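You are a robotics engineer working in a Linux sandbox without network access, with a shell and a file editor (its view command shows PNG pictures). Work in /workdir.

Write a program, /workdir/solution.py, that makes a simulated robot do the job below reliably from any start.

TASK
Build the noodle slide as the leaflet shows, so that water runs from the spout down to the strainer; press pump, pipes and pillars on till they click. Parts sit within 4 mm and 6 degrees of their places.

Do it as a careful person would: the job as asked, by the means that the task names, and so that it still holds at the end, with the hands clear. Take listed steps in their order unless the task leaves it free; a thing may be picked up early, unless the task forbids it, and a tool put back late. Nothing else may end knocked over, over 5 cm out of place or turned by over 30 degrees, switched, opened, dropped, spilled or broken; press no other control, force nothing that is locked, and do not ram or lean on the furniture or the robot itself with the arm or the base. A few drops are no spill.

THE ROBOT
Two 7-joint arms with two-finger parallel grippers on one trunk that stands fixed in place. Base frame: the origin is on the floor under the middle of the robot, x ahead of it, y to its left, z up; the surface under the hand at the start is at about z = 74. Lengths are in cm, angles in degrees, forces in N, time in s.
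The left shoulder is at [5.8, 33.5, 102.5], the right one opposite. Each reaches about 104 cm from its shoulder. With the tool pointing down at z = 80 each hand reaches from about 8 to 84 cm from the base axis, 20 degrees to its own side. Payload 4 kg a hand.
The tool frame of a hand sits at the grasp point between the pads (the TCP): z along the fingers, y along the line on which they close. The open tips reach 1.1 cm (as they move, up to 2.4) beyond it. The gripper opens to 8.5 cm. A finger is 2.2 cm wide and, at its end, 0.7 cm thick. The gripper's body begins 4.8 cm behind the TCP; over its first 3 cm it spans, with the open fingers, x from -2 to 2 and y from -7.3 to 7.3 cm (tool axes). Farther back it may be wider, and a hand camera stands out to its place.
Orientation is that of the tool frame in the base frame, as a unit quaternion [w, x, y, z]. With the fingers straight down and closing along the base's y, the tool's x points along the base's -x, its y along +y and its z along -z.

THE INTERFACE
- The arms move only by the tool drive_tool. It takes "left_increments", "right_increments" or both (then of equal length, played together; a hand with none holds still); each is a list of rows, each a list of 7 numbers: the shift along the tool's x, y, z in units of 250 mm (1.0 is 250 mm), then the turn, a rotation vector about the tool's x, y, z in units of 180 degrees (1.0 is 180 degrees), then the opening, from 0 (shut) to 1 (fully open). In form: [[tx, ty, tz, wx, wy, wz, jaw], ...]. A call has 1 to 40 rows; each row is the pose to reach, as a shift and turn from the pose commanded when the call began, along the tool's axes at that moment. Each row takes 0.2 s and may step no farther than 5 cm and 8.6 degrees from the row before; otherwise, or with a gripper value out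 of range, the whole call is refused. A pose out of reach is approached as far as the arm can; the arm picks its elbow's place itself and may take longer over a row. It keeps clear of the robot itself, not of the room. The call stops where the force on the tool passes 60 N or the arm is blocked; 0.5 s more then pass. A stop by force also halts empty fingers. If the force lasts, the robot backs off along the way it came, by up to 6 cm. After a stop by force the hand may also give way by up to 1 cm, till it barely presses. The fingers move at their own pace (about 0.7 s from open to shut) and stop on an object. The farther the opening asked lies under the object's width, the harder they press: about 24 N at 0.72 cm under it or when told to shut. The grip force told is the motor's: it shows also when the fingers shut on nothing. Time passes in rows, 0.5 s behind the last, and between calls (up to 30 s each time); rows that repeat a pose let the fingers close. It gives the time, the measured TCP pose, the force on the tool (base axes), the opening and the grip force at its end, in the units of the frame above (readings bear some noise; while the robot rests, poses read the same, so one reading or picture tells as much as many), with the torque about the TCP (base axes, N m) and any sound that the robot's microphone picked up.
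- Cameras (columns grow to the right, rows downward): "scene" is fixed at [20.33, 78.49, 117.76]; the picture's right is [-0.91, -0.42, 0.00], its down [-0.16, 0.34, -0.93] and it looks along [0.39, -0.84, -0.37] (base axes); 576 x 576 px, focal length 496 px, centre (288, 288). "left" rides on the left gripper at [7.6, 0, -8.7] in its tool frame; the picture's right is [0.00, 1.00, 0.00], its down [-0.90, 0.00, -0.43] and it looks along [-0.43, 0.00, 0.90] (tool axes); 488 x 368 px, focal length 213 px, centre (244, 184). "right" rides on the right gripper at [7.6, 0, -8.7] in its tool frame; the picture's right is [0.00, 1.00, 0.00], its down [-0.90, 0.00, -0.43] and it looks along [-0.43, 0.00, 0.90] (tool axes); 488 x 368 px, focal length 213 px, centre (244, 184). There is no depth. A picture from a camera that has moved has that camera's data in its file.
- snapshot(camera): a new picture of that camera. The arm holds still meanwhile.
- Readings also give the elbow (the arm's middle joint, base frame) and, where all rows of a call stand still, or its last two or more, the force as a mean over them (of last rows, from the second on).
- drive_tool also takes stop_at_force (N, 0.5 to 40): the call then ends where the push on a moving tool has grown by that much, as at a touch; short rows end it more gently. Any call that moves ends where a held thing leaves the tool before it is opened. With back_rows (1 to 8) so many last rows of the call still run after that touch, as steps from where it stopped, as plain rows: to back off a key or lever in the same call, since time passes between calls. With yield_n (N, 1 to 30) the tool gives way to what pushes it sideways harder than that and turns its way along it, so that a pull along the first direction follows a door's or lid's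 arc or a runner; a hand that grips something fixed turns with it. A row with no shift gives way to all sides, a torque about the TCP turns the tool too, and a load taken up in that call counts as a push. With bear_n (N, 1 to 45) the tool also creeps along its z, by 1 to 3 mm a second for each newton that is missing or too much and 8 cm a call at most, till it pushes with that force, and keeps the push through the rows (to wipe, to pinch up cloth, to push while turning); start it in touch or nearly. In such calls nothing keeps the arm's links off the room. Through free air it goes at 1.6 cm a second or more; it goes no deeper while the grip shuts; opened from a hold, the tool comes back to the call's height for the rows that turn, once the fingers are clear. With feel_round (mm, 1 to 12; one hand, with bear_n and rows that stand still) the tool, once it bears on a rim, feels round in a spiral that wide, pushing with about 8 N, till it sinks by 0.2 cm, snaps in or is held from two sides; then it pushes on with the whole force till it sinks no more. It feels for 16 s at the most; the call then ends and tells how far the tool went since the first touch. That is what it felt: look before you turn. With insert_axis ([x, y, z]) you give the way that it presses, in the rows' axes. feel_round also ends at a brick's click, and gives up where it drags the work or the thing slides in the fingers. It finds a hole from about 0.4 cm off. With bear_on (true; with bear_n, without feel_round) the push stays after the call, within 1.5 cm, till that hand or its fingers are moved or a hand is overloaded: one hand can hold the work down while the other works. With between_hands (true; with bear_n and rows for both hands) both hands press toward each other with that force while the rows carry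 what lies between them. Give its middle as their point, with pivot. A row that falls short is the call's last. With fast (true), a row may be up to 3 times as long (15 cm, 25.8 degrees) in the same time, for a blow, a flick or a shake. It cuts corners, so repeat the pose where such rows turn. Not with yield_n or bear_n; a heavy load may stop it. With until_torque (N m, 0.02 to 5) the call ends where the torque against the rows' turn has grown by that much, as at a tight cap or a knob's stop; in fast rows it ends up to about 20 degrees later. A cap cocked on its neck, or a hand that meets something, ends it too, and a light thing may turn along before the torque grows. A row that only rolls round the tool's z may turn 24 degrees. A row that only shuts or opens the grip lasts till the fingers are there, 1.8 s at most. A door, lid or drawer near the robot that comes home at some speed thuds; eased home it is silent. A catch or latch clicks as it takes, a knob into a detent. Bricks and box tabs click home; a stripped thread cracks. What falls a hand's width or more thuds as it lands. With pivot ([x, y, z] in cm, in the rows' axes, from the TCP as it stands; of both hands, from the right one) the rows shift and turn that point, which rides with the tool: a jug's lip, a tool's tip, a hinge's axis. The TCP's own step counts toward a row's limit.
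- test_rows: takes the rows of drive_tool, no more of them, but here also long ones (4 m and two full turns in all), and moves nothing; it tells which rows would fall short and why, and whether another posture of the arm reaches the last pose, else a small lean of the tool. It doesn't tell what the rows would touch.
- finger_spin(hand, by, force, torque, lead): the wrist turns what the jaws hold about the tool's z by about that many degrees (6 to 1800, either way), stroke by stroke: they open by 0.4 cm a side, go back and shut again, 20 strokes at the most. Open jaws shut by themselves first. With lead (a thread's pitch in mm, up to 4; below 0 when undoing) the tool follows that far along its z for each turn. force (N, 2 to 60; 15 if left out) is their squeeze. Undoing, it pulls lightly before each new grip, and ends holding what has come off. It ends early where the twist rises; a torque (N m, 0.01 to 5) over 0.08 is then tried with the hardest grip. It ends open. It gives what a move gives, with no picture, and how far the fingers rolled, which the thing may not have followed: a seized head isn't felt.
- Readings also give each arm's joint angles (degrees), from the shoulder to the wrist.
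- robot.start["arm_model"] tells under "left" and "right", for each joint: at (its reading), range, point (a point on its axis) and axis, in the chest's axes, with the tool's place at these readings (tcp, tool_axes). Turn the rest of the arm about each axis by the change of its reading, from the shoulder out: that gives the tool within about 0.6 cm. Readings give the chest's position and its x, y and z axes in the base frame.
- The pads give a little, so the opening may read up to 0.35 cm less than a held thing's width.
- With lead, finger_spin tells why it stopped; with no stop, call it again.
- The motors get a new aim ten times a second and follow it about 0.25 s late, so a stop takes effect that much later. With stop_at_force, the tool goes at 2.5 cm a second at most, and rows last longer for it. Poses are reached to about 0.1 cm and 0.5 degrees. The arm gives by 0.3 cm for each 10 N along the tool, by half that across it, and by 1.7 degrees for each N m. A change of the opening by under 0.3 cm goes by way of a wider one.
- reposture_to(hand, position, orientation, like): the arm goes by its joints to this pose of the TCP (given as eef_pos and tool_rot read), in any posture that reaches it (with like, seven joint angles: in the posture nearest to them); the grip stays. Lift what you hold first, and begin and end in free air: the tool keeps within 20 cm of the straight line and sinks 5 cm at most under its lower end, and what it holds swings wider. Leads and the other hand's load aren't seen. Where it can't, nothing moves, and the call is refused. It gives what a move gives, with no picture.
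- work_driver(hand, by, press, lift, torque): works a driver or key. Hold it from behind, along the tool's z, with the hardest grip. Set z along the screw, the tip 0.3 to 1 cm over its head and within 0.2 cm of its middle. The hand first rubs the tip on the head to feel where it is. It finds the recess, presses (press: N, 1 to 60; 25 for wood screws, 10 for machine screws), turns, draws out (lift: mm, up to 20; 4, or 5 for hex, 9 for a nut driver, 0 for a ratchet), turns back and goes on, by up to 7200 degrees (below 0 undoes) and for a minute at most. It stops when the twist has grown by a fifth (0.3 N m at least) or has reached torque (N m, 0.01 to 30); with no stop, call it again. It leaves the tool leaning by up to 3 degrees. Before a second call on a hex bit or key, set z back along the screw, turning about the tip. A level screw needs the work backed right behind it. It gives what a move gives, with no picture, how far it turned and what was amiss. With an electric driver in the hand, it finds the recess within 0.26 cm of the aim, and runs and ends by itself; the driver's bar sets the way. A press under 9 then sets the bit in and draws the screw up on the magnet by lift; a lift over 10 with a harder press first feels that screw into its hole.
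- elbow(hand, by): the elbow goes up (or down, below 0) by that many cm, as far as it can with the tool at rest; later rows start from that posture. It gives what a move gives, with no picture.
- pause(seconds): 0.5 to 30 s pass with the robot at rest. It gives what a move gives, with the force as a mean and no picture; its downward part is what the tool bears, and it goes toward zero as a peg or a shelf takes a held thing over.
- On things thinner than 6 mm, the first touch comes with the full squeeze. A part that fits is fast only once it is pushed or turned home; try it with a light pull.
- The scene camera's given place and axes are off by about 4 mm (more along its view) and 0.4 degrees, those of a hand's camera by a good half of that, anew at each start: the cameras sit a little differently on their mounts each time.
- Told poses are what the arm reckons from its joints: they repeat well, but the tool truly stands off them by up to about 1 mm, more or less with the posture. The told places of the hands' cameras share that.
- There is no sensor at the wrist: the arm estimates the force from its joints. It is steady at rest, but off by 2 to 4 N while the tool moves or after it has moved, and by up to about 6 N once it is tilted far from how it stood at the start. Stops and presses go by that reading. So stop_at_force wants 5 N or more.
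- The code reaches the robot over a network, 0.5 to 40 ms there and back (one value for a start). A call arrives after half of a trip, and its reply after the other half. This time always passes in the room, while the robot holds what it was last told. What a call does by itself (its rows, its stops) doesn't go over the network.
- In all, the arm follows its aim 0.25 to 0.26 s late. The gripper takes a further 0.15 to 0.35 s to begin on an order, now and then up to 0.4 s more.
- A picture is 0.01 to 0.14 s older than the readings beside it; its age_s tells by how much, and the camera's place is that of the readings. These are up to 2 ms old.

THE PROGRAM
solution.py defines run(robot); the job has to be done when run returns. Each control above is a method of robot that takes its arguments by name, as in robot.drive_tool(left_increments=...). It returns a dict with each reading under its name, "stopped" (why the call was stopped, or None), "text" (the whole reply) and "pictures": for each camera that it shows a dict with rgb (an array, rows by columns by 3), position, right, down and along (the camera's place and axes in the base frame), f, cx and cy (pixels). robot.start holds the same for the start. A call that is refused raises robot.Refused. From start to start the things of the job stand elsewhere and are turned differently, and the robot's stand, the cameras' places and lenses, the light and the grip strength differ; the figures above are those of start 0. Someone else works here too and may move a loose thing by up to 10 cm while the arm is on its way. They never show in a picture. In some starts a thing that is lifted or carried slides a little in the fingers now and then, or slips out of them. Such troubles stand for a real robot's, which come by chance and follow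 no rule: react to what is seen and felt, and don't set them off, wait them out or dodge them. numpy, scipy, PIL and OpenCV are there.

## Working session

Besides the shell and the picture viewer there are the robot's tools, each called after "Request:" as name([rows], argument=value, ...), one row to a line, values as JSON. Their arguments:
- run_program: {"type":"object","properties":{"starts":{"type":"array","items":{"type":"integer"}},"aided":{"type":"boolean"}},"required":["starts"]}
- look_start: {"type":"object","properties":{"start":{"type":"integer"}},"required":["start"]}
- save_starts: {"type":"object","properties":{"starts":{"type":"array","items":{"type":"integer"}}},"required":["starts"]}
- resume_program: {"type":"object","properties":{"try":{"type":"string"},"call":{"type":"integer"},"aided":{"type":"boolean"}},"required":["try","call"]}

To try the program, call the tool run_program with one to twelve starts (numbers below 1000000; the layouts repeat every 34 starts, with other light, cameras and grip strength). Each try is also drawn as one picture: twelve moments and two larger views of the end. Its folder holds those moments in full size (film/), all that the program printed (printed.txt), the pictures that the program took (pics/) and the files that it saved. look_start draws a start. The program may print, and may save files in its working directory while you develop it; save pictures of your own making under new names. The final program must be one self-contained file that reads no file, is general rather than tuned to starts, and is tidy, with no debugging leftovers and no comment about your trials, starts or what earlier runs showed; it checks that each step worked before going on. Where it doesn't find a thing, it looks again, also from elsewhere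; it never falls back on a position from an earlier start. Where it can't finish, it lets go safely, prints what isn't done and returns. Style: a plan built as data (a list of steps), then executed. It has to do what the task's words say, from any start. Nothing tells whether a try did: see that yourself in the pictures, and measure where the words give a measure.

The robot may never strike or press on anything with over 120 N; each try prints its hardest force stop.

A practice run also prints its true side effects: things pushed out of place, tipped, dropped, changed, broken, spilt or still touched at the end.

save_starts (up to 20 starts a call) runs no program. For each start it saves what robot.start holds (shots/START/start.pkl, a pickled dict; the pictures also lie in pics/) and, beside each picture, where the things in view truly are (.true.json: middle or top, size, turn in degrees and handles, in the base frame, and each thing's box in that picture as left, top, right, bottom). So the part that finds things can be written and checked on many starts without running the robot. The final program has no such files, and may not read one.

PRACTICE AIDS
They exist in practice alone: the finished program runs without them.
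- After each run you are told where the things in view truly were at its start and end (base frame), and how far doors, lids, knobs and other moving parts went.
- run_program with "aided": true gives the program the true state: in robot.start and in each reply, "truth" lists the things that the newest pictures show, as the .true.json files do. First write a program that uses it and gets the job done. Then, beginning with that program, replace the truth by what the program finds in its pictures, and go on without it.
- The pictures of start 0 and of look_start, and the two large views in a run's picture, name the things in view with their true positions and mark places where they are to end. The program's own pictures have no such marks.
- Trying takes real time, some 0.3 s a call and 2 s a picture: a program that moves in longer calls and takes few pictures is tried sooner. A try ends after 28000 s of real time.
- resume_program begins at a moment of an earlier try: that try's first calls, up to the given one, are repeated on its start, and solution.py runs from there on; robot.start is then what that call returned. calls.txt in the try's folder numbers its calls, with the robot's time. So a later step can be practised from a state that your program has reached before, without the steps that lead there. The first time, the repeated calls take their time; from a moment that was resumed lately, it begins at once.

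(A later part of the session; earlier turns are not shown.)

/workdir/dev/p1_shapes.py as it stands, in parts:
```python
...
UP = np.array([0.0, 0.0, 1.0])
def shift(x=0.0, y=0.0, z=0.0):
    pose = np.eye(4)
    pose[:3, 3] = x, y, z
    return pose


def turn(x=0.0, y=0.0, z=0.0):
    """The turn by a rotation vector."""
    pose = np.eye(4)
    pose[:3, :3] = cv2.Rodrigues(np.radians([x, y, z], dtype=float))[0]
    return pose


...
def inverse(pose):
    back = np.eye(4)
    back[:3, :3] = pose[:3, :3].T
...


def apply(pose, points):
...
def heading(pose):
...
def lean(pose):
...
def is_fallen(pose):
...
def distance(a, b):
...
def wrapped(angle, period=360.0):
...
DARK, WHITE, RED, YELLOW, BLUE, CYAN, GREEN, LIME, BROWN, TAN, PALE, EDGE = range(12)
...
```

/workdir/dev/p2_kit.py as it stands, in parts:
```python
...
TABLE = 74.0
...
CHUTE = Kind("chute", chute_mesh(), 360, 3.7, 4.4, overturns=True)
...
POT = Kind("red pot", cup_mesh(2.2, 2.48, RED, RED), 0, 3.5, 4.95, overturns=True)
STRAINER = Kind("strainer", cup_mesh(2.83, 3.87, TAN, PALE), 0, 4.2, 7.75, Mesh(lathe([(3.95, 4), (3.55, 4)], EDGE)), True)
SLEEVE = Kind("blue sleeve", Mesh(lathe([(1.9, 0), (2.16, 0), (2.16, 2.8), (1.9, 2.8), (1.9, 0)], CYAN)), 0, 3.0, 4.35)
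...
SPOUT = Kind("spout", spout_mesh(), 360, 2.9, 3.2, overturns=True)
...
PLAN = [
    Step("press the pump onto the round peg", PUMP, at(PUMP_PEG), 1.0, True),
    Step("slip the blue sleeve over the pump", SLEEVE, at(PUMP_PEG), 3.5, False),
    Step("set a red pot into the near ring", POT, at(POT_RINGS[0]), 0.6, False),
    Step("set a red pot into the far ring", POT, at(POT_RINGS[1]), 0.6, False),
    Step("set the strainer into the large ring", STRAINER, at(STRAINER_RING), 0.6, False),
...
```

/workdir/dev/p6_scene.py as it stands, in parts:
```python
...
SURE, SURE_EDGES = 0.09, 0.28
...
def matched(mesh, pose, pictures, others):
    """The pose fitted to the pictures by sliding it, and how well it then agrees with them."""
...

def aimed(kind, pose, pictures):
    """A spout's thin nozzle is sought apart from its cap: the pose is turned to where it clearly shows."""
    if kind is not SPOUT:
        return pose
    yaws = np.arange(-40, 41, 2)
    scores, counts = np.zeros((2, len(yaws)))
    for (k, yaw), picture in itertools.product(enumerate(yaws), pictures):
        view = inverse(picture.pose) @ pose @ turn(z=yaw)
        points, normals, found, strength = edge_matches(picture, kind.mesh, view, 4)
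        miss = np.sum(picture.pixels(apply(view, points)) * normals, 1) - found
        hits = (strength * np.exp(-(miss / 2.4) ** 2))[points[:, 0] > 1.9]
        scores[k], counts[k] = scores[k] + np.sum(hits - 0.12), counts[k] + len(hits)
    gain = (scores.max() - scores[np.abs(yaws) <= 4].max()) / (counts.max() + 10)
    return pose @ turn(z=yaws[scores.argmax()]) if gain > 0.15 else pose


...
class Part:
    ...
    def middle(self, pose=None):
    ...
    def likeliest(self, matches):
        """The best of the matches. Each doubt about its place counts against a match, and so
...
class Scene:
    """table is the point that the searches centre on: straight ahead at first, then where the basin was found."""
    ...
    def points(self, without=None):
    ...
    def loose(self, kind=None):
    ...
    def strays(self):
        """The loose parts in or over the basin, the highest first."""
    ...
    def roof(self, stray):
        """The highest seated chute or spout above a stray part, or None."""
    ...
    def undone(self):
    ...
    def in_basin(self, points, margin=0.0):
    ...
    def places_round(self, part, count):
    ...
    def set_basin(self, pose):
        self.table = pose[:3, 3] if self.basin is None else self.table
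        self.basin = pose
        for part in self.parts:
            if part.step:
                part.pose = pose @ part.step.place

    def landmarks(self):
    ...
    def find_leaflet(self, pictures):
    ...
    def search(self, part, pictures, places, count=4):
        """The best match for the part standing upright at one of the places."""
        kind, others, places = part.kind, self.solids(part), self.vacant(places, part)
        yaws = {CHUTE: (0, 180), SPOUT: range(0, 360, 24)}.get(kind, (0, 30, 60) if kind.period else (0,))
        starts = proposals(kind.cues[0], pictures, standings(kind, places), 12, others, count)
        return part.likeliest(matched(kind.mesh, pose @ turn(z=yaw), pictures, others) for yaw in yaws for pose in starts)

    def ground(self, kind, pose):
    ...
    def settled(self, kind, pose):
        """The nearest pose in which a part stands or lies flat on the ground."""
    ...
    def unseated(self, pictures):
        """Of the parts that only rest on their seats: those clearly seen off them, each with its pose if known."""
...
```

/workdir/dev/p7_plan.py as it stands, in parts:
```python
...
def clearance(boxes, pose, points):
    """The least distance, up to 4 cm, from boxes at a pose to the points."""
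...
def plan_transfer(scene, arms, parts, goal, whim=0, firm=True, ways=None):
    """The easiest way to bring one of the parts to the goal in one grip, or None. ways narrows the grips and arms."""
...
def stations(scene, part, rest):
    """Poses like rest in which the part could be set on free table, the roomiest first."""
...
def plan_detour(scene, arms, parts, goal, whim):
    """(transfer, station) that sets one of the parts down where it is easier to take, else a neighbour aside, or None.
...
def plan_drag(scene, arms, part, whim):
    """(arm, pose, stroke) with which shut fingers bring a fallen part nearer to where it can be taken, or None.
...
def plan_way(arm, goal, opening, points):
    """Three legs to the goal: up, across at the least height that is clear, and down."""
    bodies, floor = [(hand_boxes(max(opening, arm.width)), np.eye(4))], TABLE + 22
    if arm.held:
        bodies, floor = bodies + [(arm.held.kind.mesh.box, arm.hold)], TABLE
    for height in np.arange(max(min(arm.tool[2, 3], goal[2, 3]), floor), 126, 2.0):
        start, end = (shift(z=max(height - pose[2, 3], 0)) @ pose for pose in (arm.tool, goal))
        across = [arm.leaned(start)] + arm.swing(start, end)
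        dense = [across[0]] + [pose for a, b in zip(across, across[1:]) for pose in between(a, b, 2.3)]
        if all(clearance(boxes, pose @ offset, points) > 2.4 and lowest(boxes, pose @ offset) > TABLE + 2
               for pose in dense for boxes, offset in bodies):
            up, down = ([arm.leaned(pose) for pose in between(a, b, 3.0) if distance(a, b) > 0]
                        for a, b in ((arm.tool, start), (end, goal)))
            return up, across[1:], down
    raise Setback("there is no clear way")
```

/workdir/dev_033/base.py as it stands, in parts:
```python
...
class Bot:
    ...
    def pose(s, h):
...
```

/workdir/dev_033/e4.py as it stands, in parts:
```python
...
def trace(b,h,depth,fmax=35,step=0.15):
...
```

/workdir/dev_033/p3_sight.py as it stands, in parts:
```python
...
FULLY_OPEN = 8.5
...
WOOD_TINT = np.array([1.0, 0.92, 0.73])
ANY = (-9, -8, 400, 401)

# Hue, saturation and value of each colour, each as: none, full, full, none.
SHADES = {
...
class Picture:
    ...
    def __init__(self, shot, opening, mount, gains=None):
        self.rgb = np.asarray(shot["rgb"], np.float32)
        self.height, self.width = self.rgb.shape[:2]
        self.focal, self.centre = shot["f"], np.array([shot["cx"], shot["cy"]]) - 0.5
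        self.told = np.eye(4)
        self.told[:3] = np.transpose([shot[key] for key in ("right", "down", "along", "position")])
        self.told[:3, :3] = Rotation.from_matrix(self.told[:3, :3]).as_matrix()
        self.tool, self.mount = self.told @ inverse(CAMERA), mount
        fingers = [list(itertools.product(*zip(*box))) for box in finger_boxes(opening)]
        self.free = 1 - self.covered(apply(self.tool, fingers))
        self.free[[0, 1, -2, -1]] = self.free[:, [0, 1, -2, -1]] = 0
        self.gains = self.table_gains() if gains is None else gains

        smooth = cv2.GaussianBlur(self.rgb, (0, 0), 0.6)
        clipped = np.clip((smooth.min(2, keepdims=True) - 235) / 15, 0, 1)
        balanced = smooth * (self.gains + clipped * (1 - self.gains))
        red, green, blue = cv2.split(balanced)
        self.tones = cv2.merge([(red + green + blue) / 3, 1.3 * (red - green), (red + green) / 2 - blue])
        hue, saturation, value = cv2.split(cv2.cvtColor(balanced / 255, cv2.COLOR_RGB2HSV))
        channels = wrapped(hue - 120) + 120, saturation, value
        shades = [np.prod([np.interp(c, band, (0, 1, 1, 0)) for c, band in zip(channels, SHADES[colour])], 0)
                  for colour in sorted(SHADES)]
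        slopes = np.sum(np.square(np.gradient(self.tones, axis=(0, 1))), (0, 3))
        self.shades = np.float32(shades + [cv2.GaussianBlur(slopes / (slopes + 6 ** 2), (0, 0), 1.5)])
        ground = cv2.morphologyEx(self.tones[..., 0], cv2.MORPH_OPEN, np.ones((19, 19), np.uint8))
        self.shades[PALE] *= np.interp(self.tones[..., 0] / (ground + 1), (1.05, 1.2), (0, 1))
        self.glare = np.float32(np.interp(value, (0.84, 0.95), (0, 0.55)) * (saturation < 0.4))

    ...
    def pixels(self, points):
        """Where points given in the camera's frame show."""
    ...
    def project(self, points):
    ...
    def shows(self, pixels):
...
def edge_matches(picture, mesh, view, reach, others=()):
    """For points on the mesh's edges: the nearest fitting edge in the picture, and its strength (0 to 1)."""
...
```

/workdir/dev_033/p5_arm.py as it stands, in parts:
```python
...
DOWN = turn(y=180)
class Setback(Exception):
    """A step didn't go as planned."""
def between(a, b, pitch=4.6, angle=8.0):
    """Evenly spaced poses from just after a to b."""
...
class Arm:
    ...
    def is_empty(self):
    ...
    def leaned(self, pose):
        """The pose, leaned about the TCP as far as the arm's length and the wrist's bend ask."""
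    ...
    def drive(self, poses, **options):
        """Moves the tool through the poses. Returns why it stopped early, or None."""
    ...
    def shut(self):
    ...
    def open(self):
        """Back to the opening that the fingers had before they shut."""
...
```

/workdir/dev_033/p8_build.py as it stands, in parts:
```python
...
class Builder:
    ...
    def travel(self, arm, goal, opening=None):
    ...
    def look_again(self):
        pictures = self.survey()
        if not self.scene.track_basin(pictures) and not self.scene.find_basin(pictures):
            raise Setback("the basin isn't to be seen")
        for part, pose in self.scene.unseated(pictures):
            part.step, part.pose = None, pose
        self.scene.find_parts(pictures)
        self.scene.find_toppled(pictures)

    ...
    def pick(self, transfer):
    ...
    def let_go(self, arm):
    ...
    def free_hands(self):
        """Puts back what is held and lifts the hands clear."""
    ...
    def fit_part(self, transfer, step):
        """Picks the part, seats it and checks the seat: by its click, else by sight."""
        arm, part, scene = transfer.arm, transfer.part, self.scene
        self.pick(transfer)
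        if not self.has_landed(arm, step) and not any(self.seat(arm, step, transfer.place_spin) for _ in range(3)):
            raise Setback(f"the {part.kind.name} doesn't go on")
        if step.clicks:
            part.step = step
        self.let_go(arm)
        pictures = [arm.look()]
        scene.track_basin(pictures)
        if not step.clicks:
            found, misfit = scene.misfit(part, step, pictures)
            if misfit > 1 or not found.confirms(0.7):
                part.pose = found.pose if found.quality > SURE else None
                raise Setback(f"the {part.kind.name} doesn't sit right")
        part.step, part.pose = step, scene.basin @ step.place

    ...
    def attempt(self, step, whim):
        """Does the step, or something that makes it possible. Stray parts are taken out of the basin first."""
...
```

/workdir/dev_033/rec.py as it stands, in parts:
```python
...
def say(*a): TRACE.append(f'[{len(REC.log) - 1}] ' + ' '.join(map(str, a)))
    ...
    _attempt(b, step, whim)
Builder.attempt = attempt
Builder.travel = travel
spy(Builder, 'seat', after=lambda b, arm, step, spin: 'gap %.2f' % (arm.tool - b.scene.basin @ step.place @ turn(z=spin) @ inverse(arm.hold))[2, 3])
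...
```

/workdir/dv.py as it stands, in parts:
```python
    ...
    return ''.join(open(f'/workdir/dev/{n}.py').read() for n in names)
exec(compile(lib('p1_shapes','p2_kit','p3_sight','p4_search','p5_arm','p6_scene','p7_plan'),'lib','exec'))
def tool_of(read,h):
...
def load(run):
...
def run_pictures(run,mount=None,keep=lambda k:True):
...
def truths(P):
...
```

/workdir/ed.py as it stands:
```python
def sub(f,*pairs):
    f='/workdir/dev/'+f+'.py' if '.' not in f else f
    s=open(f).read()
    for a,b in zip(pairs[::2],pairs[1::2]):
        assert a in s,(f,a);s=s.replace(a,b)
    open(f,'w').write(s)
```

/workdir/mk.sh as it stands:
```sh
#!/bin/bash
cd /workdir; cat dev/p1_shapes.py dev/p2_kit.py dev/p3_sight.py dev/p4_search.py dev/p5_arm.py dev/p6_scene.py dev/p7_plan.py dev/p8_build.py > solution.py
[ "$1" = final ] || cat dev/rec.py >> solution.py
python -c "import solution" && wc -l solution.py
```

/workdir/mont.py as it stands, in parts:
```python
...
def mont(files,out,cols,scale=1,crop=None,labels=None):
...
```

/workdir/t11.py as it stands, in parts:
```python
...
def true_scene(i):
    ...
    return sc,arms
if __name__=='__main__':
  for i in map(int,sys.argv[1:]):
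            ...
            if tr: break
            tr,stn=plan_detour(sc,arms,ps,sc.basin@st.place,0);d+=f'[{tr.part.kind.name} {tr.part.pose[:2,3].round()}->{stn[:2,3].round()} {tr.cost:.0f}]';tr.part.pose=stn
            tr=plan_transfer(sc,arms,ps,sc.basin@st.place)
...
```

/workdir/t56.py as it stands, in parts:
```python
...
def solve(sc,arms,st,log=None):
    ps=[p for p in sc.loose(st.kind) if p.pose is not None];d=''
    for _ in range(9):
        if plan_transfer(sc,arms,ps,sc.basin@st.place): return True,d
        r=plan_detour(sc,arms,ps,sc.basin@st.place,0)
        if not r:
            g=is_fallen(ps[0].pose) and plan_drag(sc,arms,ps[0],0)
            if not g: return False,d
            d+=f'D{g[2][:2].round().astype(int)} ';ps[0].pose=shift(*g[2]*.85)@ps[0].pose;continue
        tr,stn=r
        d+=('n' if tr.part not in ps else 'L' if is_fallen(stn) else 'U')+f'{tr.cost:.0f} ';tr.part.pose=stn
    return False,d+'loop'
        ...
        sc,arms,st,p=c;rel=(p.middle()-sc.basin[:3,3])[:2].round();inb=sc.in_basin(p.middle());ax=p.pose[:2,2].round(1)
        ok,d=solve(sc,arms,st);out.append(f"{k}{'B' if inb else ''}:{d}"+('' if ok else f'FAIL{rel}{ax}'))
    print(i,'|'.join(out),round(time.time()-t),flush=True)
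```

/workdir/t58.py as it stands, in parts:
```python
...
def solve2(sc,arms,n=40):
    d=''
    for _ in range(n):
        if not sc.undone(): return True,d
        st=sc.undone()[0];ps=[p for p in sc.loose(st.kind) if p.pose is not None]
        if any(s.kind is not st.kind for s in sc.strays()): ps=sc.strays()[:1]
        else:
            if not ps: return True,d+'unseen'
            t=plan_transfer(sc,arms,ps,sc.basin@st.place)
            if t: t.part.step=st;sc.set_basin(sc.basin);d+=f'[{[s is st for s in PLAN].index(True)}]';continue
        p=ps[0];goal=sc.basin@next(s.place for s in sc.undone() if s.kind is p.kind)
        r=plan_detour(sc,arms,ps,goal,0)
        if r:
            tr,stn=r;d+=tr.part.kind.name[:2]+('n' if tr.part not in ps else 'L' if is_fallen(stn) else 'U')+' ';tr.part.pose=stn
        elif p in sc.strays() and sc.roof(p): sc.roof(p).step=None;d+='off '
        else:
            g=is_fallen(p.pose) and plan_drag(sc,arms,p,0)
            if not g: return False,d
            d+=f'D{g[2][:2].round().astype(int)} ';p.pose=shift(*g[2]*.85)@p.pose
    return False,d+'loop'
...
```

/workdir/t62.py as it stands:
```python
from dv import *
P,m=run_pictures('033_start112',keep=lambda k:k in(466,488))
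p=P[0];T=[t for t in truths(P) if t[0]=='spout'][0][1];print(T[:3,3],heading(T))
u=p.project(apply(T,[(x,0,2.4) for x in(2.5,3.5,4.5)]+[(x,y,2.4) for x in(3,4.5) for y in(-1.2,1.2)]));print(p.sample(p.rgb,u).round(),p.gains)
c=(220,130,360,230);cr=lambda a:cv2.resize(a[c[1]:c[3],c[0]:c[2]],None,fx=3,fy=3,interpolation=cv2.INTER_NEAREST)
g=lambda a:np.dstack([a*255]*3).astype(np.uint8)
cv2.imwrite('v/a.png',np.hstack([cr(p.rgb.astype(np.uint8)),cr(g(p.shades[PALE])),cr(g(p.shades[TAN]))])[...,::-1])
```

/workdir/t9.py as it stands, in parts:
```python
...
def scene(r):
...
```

```bash
cd /workdir; python - <<'EOF'
from ed import sub
sub('p7_plan','np.radians(56)','np.radians(57)')
EOF
cat > t65.py <<'EOF'
# Monte Carlo: a part lies somewhere along its way; can the planner get it home?  t65.py SEED steps layouts...
from t11 import *
def solve(sc,arms,k,n=14):
    d=''
    for _ in range(n):
        st=sc.undone()[0];ps=[p for p in sc.loose(st.kind) if p.pose is not None]
        if any(s.kind is not st.kind for s in sc.strays()): ps=sc.strays()[:1]
        else:
            t=plan_transfer(sc,arms,ps,sc.basin@st.place)
            if t:
                if st is PLAN[k]: return True,d
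                t.part.step=st;sc.set_basin(sc.basin);d+=f'[{[s is st for s in PLAN].index(True)}]';continue
        p=ps[0];goal=sc.basin@next(s.place for s in sc.undone() if s.kind is p.kind)
        r=plan_detour(sc,arms,ps,goal,0)
        if r:
            tr,stn=r;d+=('n' if tr.part not in ps else 'L' if is_fallen(stn) else 'U')+f'{tr.cost:.0f} ';tr.part.pose=sc.settled(tr.part.kind,stn)
        elif p in sc.strays() and sc.roof(p): sc.roof(p).step=None;d+='off '
        else:
            g=is_fallen(p.pose) and plan_drag(sc,arms,p,0)
            if not g: return False,d
            d+=f'D{g[2][:2].round().astype(int)} ';p.pose=shift(*g[2]*.85)@p.pose
    return False,d+'loop'
def case(i,k,seed):
    rng=np.random.default_rng([i,k,seed]);sc,arms=true_scene(i)
    for st in PLAN[:k]:
        c=sorted(sc.loose(st.kind),key=lambda p:p.pose is None);c[0].step=st
    sc.set_basin(sc.basin);st=PLAN[k];p=sc.loose(st.kind)[0]
    if p.pose is None: return None
    pts=sc.points(p);tree=cKDTree(pts[pts[:,2]>74.65]);goal=(sc.basin@st.place)[:2,3];m=p.kind.mesh
    rest=p.kind.rests[1+rng.integers(len(p.kind.rests)-1)]
    for _ in range(300):
        xy=p.pose[:2,3]+(goal-p.pose[:2,3])*rng.uniform(0,1)**1.5+rng.normal(0,4,2)
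        F=sc.settled(p.kind,shift(*xy,74)@turn(z=rng.uniform(0,360))@rest)
        if xy[0]>sc.basin[0,3]-21 and tree.query(apply(F,m.points))[0].min()>.25 and clearance(m.box*.6+.4*m.middle,F,pts)>0: break
    p.pose=F;return sc,arms,st,p
if __name__=='__main__':
  seed=int(sys.argv[1]);ks=list(map(int,sys.argv[2].split(',')))
  for i in map(int,sys.argv[3:]):
    out=[];t=time.time()
    for k in ks:
        c=case(i,k,seed)
        if not c: continue
        t1=time.time();sc,arms,st,p=c;rel=(p.middle()-sc.basin[:3,3])[:2].round();inb=sc.in_basin(p.middle());ax=round(heading(p.pose));ln=lean(p.pose)
        ok,d=solve(sc,arms,k);out.append(f"{k}{'B' if inb else ''}{'i' if ln>150 else ''}:{d}"+('' if ok else f'FAIL{rel}{ax}')+(f'({time.time()-t1:.0f}s)' if time.time()-t1>20 else ''))
    print(i,'|'.join(out),round(time.time()-t),flush=True)
EOF
(timeout 560 python t65.py 0 1,3,4,13,15 0 1 2 3 4 5 6 7 > o1.txt 2>&1 & timeout 560 python t65.py 0 1,3,4,13,15 10 11 12 13 14 15 16 17 > o2.txt 2>&1; wait); cat o1.txt o2.txt
```

```text
0 1B:U3 (21s)|3Bi:L16 U3 (22s)|4:U2 |13i:L10 U7 |15i:L12 U5  77
1 1:U4 (28s)|3:U2 |4i:L16 U2 |13:L4 U7 |15:U5  62
2 1:U3 (25s)|3i:L8 U4 |4i:L9 U1 (25s)|13i:L12 U11 |15i:L12 U6  94
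3 1:U3 (28s)|3:L5 U5 |4:L3 U4 (31s)|13i:L10 U7 |15:D[-6  0] U5  102
4 1B:U4 (24s)|3:U2 |4:U1 |13:U7 |15:U13  47
5 1:U7 |3i:L11 U5 |4i:L13 U2 |13i:L10 U7 |15i:L12 U5  59
6 1:L4 U10 (30s)|3:L6 U5 (22s)|4:U4 |13:U9 |15i:L12 U6  76
10 1:U9 (23s)|3:U5 |4:U2 |13:U7 |15i:L11 U5  62
11 1:U4 (27s)|3:L4 U4 (29s)|4i:L11 U2 (37s)|13:U6 |15i:L13 U6  110
12 1:L4 U5 (32s)|3i:L12 U5 (39s)|4:U5 |13i:L10 U7 |15:U5  99
13 1:L8 U3 (41s)|3:U1 |4i:L10 U2 (22s)|13:U6 |15:U11  79
14 1:U12 |3Bi:L10 U3 (30s)|4B:U6 |13i:L10 U8 |15:U5  72
15 1B:L6 U4 (50s)|3i:L12 U4 |4i:L17 U3 |13:U7 |15i:D[-6  0] L14 U6  98
```

```bash
cd /workdir; cat o1.txt | tail -1; python t62.py; grep -n "spout" runs/033_start112/trace.txt | cut -c1-200 | tail -32
```

```text
6 1:L4 U10 (30s)|3:L6 U5 (22s)|4:U4 |13:U9 |15i:L12 U6  76
[33.04477631  0.08959647 74.        ] 157.0
[[236. 209. 129.]
 [240. 211. 129.]
 [243. 217. 134.]
 [252. 244. 199.]
 [198. 173. 125.]
 [255. 253. 210.]
 [218. 193. 147.]] [1.018494  1.        1.0085863]
255:[466]    !! fit_part the spout isn't where it was
256:[466]    !! attempt the spout isn't where it was
266:[484]     find_parts ->  spout:[33.1  0.1] 
268:[484] attempt  set the spout on the brown pipe, over the top chute 0
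269:[484] pick  T(3.4 left spout <[33.06  0.13 74.  ] yaw75.0 lean0.0> tilt0 o4.7 [0.  0.  2.9] 0 0)
270:[488]     relocate ->  spout<[33.04  0.11 74.  ] yaw75.6 lean0.0> 
272:[490]    !! pick the hand touched something on its way to the spout
273:[490]    !! fit_part the hand touched something on its way to the spout
274:[490]    !! attempt the hand touched something on its way to the spout
284:[510]     find_parts ->  spout:[33.4 -0.2] 
286:[510] attempt  set the spout on the brown pipe, over the top chute 1
287:[510] pick  T(6.3 left spout <[33.45 -0.17 74.  ] yaw80.0 lean0.0> tilt0 o4.7 [0.  0.  2.9] 0 0)
289:[515]     relocate ->  spout<[33.48 -0.06 74.  ] yaw81.0 lean0.0> 
291:[517]    !! pick the hand touched something on its way to the spout
292:[517]    !! fit_part the hand touched something on its way to the spout
293:[517]    !! attempt the hand touched something on its way to the spout
303:[537]     find_parts ->  spout:[33.8 -0.4] 
305:[537] attempt  set the spout on the brown pipe, over the top chute 1
306:[537] pick  T(10.0 left spout <[33.82 -0.35 74.  ] yaw84.8 lean0.0> tilt0 o3.9 [0.  0.  2.9] 0 0)
307:[541]     relocate ->  spout<[33.84 -0.26 74.  ] yaw87.1 lean0.0> 
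309:[543]    !! pick the hand touched something on its way to the spout
310:[543]    !! fit_part the hand touched something on its way to the spout
311:[543]    !! attempt the hand touched something on its way to the spout
322:[564]     find_parts ->  spout:[34.2 -0.5] 
324:[564] attempt  set the spout on the brown pipe, over the top chute 2
325:[564] rearrange  (spout) 2
327:[564]    !! rearrange no grip on the spout was within reach
328:[564]    !! attempt no grip on the spout was within reach
339:[583]     find_parts ->  spout:[34.2 -0.5] 4s
341:[583] attempt  set the spout on the brown pipe, over the top chute 2
342:[583] pick  T(4.1 right spout <[34.18 -0.49 74.  ] yaw155.4 lean0.0> tilt12 o4.7 [0.  0.  2.9] 0 0)
343:[588]     relocate ->  spout<[34.13 -0.56 74.  ] yaw158.0 lean0.0> 
```

View /workdir/v/a.png

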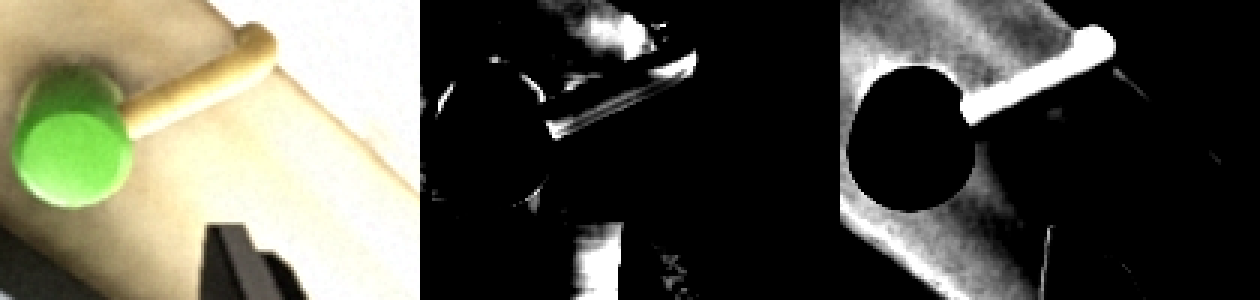

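```bash
cd /workdir; python - <<'EOF'
from ed import sub
sub('p3_sight','''        ground = cv2.morphologyEx(self.tones[..., 0], cv2.MORPH_OPEN, np.ones((19, 19), np.uint8))
        self.shades[PALE] *= np.interp(self.tones[..., 0] / (ground + 1), (1.05, 1.2), (0, 1))
''','''        # Pale wood differs from the table only in being lighter or yellower than what is round it.
        ground = cv2.morphologyEx(self.tones, cv2.MORPH_OPEN, np.ones((19, 19), np.uint8))
        self.shades[PALE] *= np.maximum(np.interp(self.tones[..., 0] / (ground[..., 0] + 1), (1.05, 1.2), (0, 1)),
                                        np.interp(self.tones[..., 2] - ground[..., 2], YELLOWER, (0, 1)))
''','''ANY = (-9, -8, 400, 401)
''','''ANY = (-9, -8, 400, 401)
YELLOWER = (15, 30)
''')
EOF
cat > t66.py <<'EOF'
import dv
from dv import *
from t64 import survey_scene
import re
for d in sorted(sum((glob.glob(f'runs/{a}*') for a in sys.argv[1:]),[])):
    run=d[5:];out=[]
    L=pickle.load(open(f'runs/{run}/rec.pkl','rb'));ks=[k for k,l in enumerate(L) if l[0]=='snapshot'][:8]
    m=re.findall(r'calibrate -> +<\[([^\]]*)\] yaw([-\d.]+)',open(d+'/trace.txt').read())[1]
    for Y in ((900,901),(20,35),(12,25)):
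        dv.YELLOWER=Y
        P,mount=run_pictures(run,keep=lambda k:k in ks)
        sc=Scene();sc.set_basin(shift(*np.array(m[0].split(),float))@turn(z=float(m[1])));sc.find_leaflet(P)
        for k,pose,t in truths(P):
            c=[p for p in sc.loose(KIND[k]) if p.pose is None]
            if c: c[0].pose=pose
        for kind in (SPOUT,STRAINER):
            p=sc.loose(kind)[0];T=p.pose
            if T is None: continue
            f=sc.search(p,P,sc.places_round(p,600))
            out.append(f'{f.quality:.2f} d{distance(f.pose,T):.1f}'+(f' y{wrapped(heading(f.pose)-heading(T)):4.0f}' if kind is SPOUT else ' |'))
    print(run,*out,flush=True)
EOF
(python t66.py 033 > o1.txt 2>&1 & python t66.py 022 > o2.txt 2>&1; wait); cat o1.txt o2.txt
```

```text
033_start102 0.60 d0.1 y  -1 0.43 d0.0 | 0.60 d0.1 y  -1 0.43 d0.0 | 0.60 d0.1 y  -1 0.43 d0.0 |
033_start103 0.46 d0.2 y  -1 0.43 d0.1 | 0.46 d0.2 y  -1 0.43 d0.1 | 0.48 d0.2 y  -1 0.43 d0.1 |
033_start104 0.40 d0.1 y   1 0.30 d0.1 | 0.42 d0.1 y   1 0.30 d0.1 | 0.44 d0.1 y   1 0.31 d0.2 |
033_start105 0.49 d0.0 y  -1 0.42 d0.0 | 0.49 d0.0 y  -1 0.42 d0.0 | 0.51 d0.0 y  -2 0.43 d0.0 |
033_start106 0.45 d0.2 y  -1 0.38 d0.1 | 0.45 d0.2 y  -1 0.39 d0.1 | 0.46 d0.2 y  -1 0.39 d0.1 |
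033_start107 0.37 d0.2 y  -1 0.42 d0.1 | 0.38 d0.2 y  -1 0.42 d0.1 | 0.41 d0.2 y  -1 0.43 d0.1 |
033_start108 0.39 d0.0 y  -1 0.35 d0.0 | 0.41 d0.0 y  -1 0.36 d0.0 | 0.44 d0.0 y  -1 0.38 d0.0 |
033_start109 0.45 d0.1 y  -0 0.41 d0.1 | 0.45 d0.1 y  -0 0.41 d0.1 | 0.46 d0.2 y  -0 0.44 d0.1 |
033_start110 0.34 d0.1 y  -2 0.39 d0.0 | 0.35 d0.1 y  10 0.39 d0.1 | 0.36 d0.1 y   9 0.39 d0.0 |
033_start111 0.49 d0.1 y  -1 0.42 d0.1 | 0.49 d0.1 y  -1 0.42 d0.1 | 0.49 d0.1 y  -1 0.43 d0.1 |
033_start112 0.30 d0.1 y  98 0.39 d0.1 | 0.31 d0.1 y   2 0.39 d0.1 | 0.33 d0.1 y   2 0.39 d0.1 |
033_start113 0.46 d0.0 y  -1 0.35 d0.1 | 0.46 d0.0 y  -1 0.37 d0.2 | 0.46 d0.0 y  -1 0.38 d0.2 |
022_start37 0.41 d0.0 y  -2 0.35 d0.1 | 0.41 d0.0 y  -2 0.35 d0.1 | 0.42 d0.0 y  -2 0.35 d0.1 |
022_start44 0.34 d0.1 y  -1 0.39 d0.1 | 0.36 d0.1 y  -1 0.39 d0.1 | 0.38 d0.1 y  -1 0.39 d0.1 |
022_start47 0.42 d0.1 y   2 0.38 d0.1 | 0.44 d0.1 y   2 0.39 d0.1 | 0.46 d0.1 y   2 0.40 d0.1 |
022_start49 0.39 d0.1 y  -3 0.30 d0.1 | 0.39 d0.1 y  -3 0.30 d0.1 | 0.40 d0.1 y  -3 0.30 d0.1 |
022_start50 0.45 d0.1 y  -2 0.36 d0.2 | 0.46 d0.1 y  -2 0.37 d0.2 | 0.46 d0.1 y  -2 0.37 d0.2 |
022_start51 0.41 d0.0 y  -3 0.38 d0.1 | 0.42 d0.0 y  -3 0.38 d0.1 | 0.44 d0.0 y  -3 0.38 d0.1 |
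022_start53 0.41 d0.1 y   2 0.35 d0.2 | 0.41 d0.1 y   2 0.36 d0.2 | 0.42 d0.2 y   3 0.37 d0.2 |
022_start70 0.49 d0.1 y   1 0.44 d0.1 | 0.50 d0.1 y   1 0.44 d0.1 | 0.51 d0.1 y   1 0.45 d0.1 |
022_start73 0.43 d0.1 y  -1 0.39 d0.0 | 0.43 d0.1 y  -1 0.40 d0.0 | 0.45 d0.1 y  -1 0.40 d0.0 |
022_start75 0.43 d0.2 y  -1 0.37 d0.1 | 0.43 d0.2 y  -1 0.39 d0.0 | 0.43 d0.2 y  -1 0.41 d0.1 |
```

```bash
cd /workdir; python - <<'EOF'
from ed import sub
sub('p6_scene','''def aimed(kind, pose, pictures):''','''def aimed(kind, pose, pictures, sweep=40):''',
'''    yaws = np.arange(-40, 41, 2)
''','''    yaws = np.arange(-sweep, sweep + 1, 2)
''',
'''        return part.likeliest(matched(kind.mesh, pose @ turn(z=yaw), pictures, others) for yaw in yaws for pose in starts)
''','''        found = part.likeliest(matched(kind.mesh, pose @ turn(z=yaw), pictures, others) for yaw in yaws for pose in starts)
        return part.likeliest([matched(kind.mesh, aimed(kind, found.pose, pictures, 180), pictures, others)])
''')
sub('t66.py','(900,901),(20,35),(12,25)','(900,901),(12,25)')
EOF
(python t66.py 033 > o1.txt 2>&1 & python t66.py 030 031 > o2.txt 2>&1; wait); cat o1.txt o2.txt
```

```text
033_start102 0.61 d0.1 y  -1 0.43 d0.0 | 0.61 d0.1 y  -1 0.43 d0.0 |
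033_start103 0.46 d0.2 y  -1 0.43 d0.1 | 0.48 d0.2 y  -1 0.43 d0.1 |
033_start104 0.41 d0.1 y   1 0.30 d0.1 | 0.43 d0.1 y   1 0.30 d0.2 |
033_start105 0.49 d0.0 y  -2 0.42 d0.0 | 0.52 d0.0 y  -2 0.43 d0.0 |
033_start106 0.45 d0.2 y  -1 0.38 d0.1 | 0.46 d0.2 y  -1 0.38 d0.1 |
033_start107 0.38 d0.2 y  -0 0.42 d0.1 | 0.42 d0.2 y  -0 0.43 d0.1 |
033_start108 0.39 d0.0 y  -2 0.35 d0.0 | 0.44 d0.0 y  -2 0.38 d0.0 |
033_start109 0.45 d0.1 y  -1 0.40 d0.2 | 0.45 d0.1 y  -1 0.45 d0.2 |
033_start110 0.34 d0.1 y  -1 0.39 d0.0 | 0.36 d0.1 y   7 0.39 d0.0 |
033_start111 0.48 d0.1 y  -1 0.42 d0.1 | 0.49 d0.1 y  -1 0.43 d0.1 |
033_start112 0.31 d0.1 y  98 0.39 d0.1 | 0.33 d0.1 y   2 0.40 d0.1 |
033_start113 0.46 d0.0 y  -1 0.35 d0.1 | 0.46 d0.0 y  -1 0.37 d0.2 |
030_start68 0.54 d0.1 y  -1 0.41 d0.1 | 0.53 d0.1 y  -1 0.41 d0.1 |
030_start71 0.41 d0.0 y  -2 0.35 d0.0 | 0.42 d0.0 y  -2 0.35 d0.1 |
030_start72 0.43 d0.1 y  -2 0.34 d0.1 | 0.43 d0.1 y  -2 0.34 d0.1 |
030_start76 0.33 d0.1 y  -3 0.34 d0.1 | 0.34 d0.1 y  -3 0.35 d0.1 |
030_start78 0.36 d0.1 y  -1 0.38 d0.1 | 0.41 d0.1 y  -1 0.38 d0.1 |
030_start79 0.41 d0.1 y  -1 0.25 d0.2 | 0.41 d0.1 y  -1 0.29 d0.2 |
031_start80 0.52 d0.0 y   0 0.45 d0.1 | 0.54 d0.0 y   0 0.47 d0.1 |
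031_start81 0.51 d0.1 y   2 0.37 d0.2 | 0.54 d0.1 y   2 0.39 d0.2 |
031_start82 0.50 d0.1 y   0 0.42 d0.1 | 0.51 d0.1 y   0 0.42 d0.1 |
031_start83 0.44 d0.0 y  -1 0.37 d0.1 | 0.46 d0.0 y  -1 0.38 d0.1 |
031_start84 0.46 d0.1 y  -3 0.40 d0.1 | 0.47 d0.0 y  -3 0.41 d0.1 |
031_start85 0.42 d0.0 y  -1 0.36 d0.1 | 0.43 d0.0 y  -1 0.37 d0.1 |
```

```bash
cd /workdir; cat > t67.py <<'EOF'
import dv,re
from dv import *
ims=[]
for run in sys.argv[1:]:
    L=pickle.load(open(f'runs/{run}/rec.pkl','rb'));ks=[k for k,l in enumerate(L) if l[0]=='snapshot'][:8]
    P,mount=run_pictures(run,keep=lambda k:k in ks);T=[t for t in truths(P) if t[0]=='spout'][0][1];kind=SPOUT
    yaws=np.arange(-180,180,4);sc=np.zeros((len(P),len(yaws)))
    for (k,yaw),(j,picture) in itertools.product(enumerate(yaws),enumerate(P)):
        view=inverse(picture.pose)@T@turn(z=yaw)
        points,normals,found,strength=edge_matches(picture,kind.mesh,view,4)
        miss=np.sum(picture.pixels(apply(view,points))*normals,1)-found
        sc[j,k]=np.sum((strength*np.exp(-(miss/2.4)**2))[points[:,0]>1.9]-.12)
    s=sc.sum(0);print(run,[(int(yaws[k]),round(s[k],1)) for k in np.argsort(-s)[:10]],sc[:,45].round(1))
    for p in P:
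        u=p.project(T[:3,3]+UP*2).astype(int)
        if p.shows(u) and 40<u[0]<448 and 40<u[1]<328: ims.append(np.ascontiguousarray(p.rgb[u[1]-40:u[1]+40,u[0]-40:u[0]+40].astype(np.uint8)))
mont(ims,'v/a.png',5,3)
EOF
python t67.py 033_start112 033_start110
```

```text
033_start112 [(0, np.float64(9.4)), (4, np.float64(9.4)), (-4, np.float64(7.4)), (8, np.float64(6.8)), (-8, np.float64(4.8)), (-12, np.float64(3.6)), (28, np.float64(3.6)), (12, np.float64(2.9)), (32, np.float64(2.8)), (-16, np.float64(2.1))] [0.  0.  0.  4.3 5.1 0.  0.  0. ]
033_start110 [(8, np.float64(4.5)), (4, np.float64(4.2)), (0, np.float64(3.9)), (-4, np.float64(3.4)), (-12, np.float64(2.9)), (-8, np.float64(2.8)), (12, np.float64(2.5)), (-16, np.float64(2.4)), (-20, np.float64(0.7)), (-92, np.float64(0.6))] [3.9 0.  0.  0.  0.  0.  0.  0. ]
```

View /workdir/v/a.png

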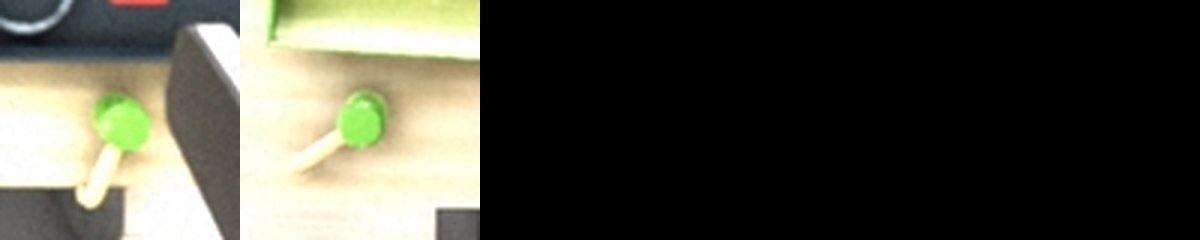

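```bash
cd /workdir; python - <<'EOF'
from ed import sub
sub('p3_sight','YELLOWER = (15, 30)\n','','YELLOWER','(12, 25)')
sub('p8_build','''        for part, pose in self.scene.unseated(pictures):
            part.step, part.pose = None, pose
''','''        for part, pose in self.scene.unseated(pictures):
            part.step, part.pose, part.dropped = None, pose, True
''',
'''        if arm.held:
            arm.held.pose = None if arm.is_empty() else arm.tool @ arm.hold
        arm.held = None
''','''        if arm.held and arm.is_empty():
            arm.held.pose, arm.held.dropped = None, True
        elif arm.held:
            arm.held.pose = arm.tool @ arm.hold
        arm.held = None
''',
'''        part.pose = pose
        self.scene.relocate''','''        part.pose = pose if pose is arm.source else self.scene.settled(part.kind, pose)
        self.scene.relocate''',
'''                part.pose = found.pose if found.quality > SURE else None
''','''                part.pose, part.dropped = found.pose if found.quality > SURE else None, True
''')
sub('rec','''Builder.attempt = attempt
''','''    
TOSS = [SLEEVE, POT, STRAINER, CHUTE, SPOUT]
def attempt2(b, step, whim):
    if TOSS:
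        kinds = TOSS[:]; TOSS.clear()
        rng = np.random.default_rng(int(abs(b.arms[0].mount[0]) * 1e6))
        for kind in kinds:
            try:
                st = [s for s in PLAN if s.kind is kind][0]; ps = [p for p in b.scene.loose(kind) if p.pose is not None]
                t = plan_transfer(b.scene, b.arms, ps, b.scene.basin @ st.place, 0)
                if not t: continue
                b.pick(t); arm = t.arm
                spot = next(s for s in stations(b.scene, t.part, np.eye(4)) if s[1, 3] * arm.side > 0 and s[0, 3] > b.scene.table[0] - 12)
                goal = arm.leaned(shift(*spot[:2, 3], TABLE + rng.uniform(11, 16)) @ turn(z=180) @ DOWN)
                b.travel(arm, goal)
                a = rng.uniform(25, 55) * rng.choice([-1, 1])
                tilt = turn(x=a) if kind.period == 360 or rng.random() < .3 else turn(y=abs(a))
                arm.drive(between(arm.tool, arm.leaned(arm.tool @ tilt)))
                arm.opening = FULLY_OPEN; arm.open(); say('TEST DROP', kind.name); arm.shut(); b.let_go(arm); t.part.pose = spot
                b.travel(arm, arm.leaned(shift(z=10) @ goal)); arm.tossed = t.part
                TOSSED.append(t.part)
            except Setback: b.free_hands()
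        for p in TOSSED: p.pose = None
        say('SCATTERED'); raise Setback('scattered')
    attempt(b, step, whim)
TOSSED = []
Builder.attempt = attempt2
''')
EOF
./mk.sh
```

```text
1864 solution.py
```

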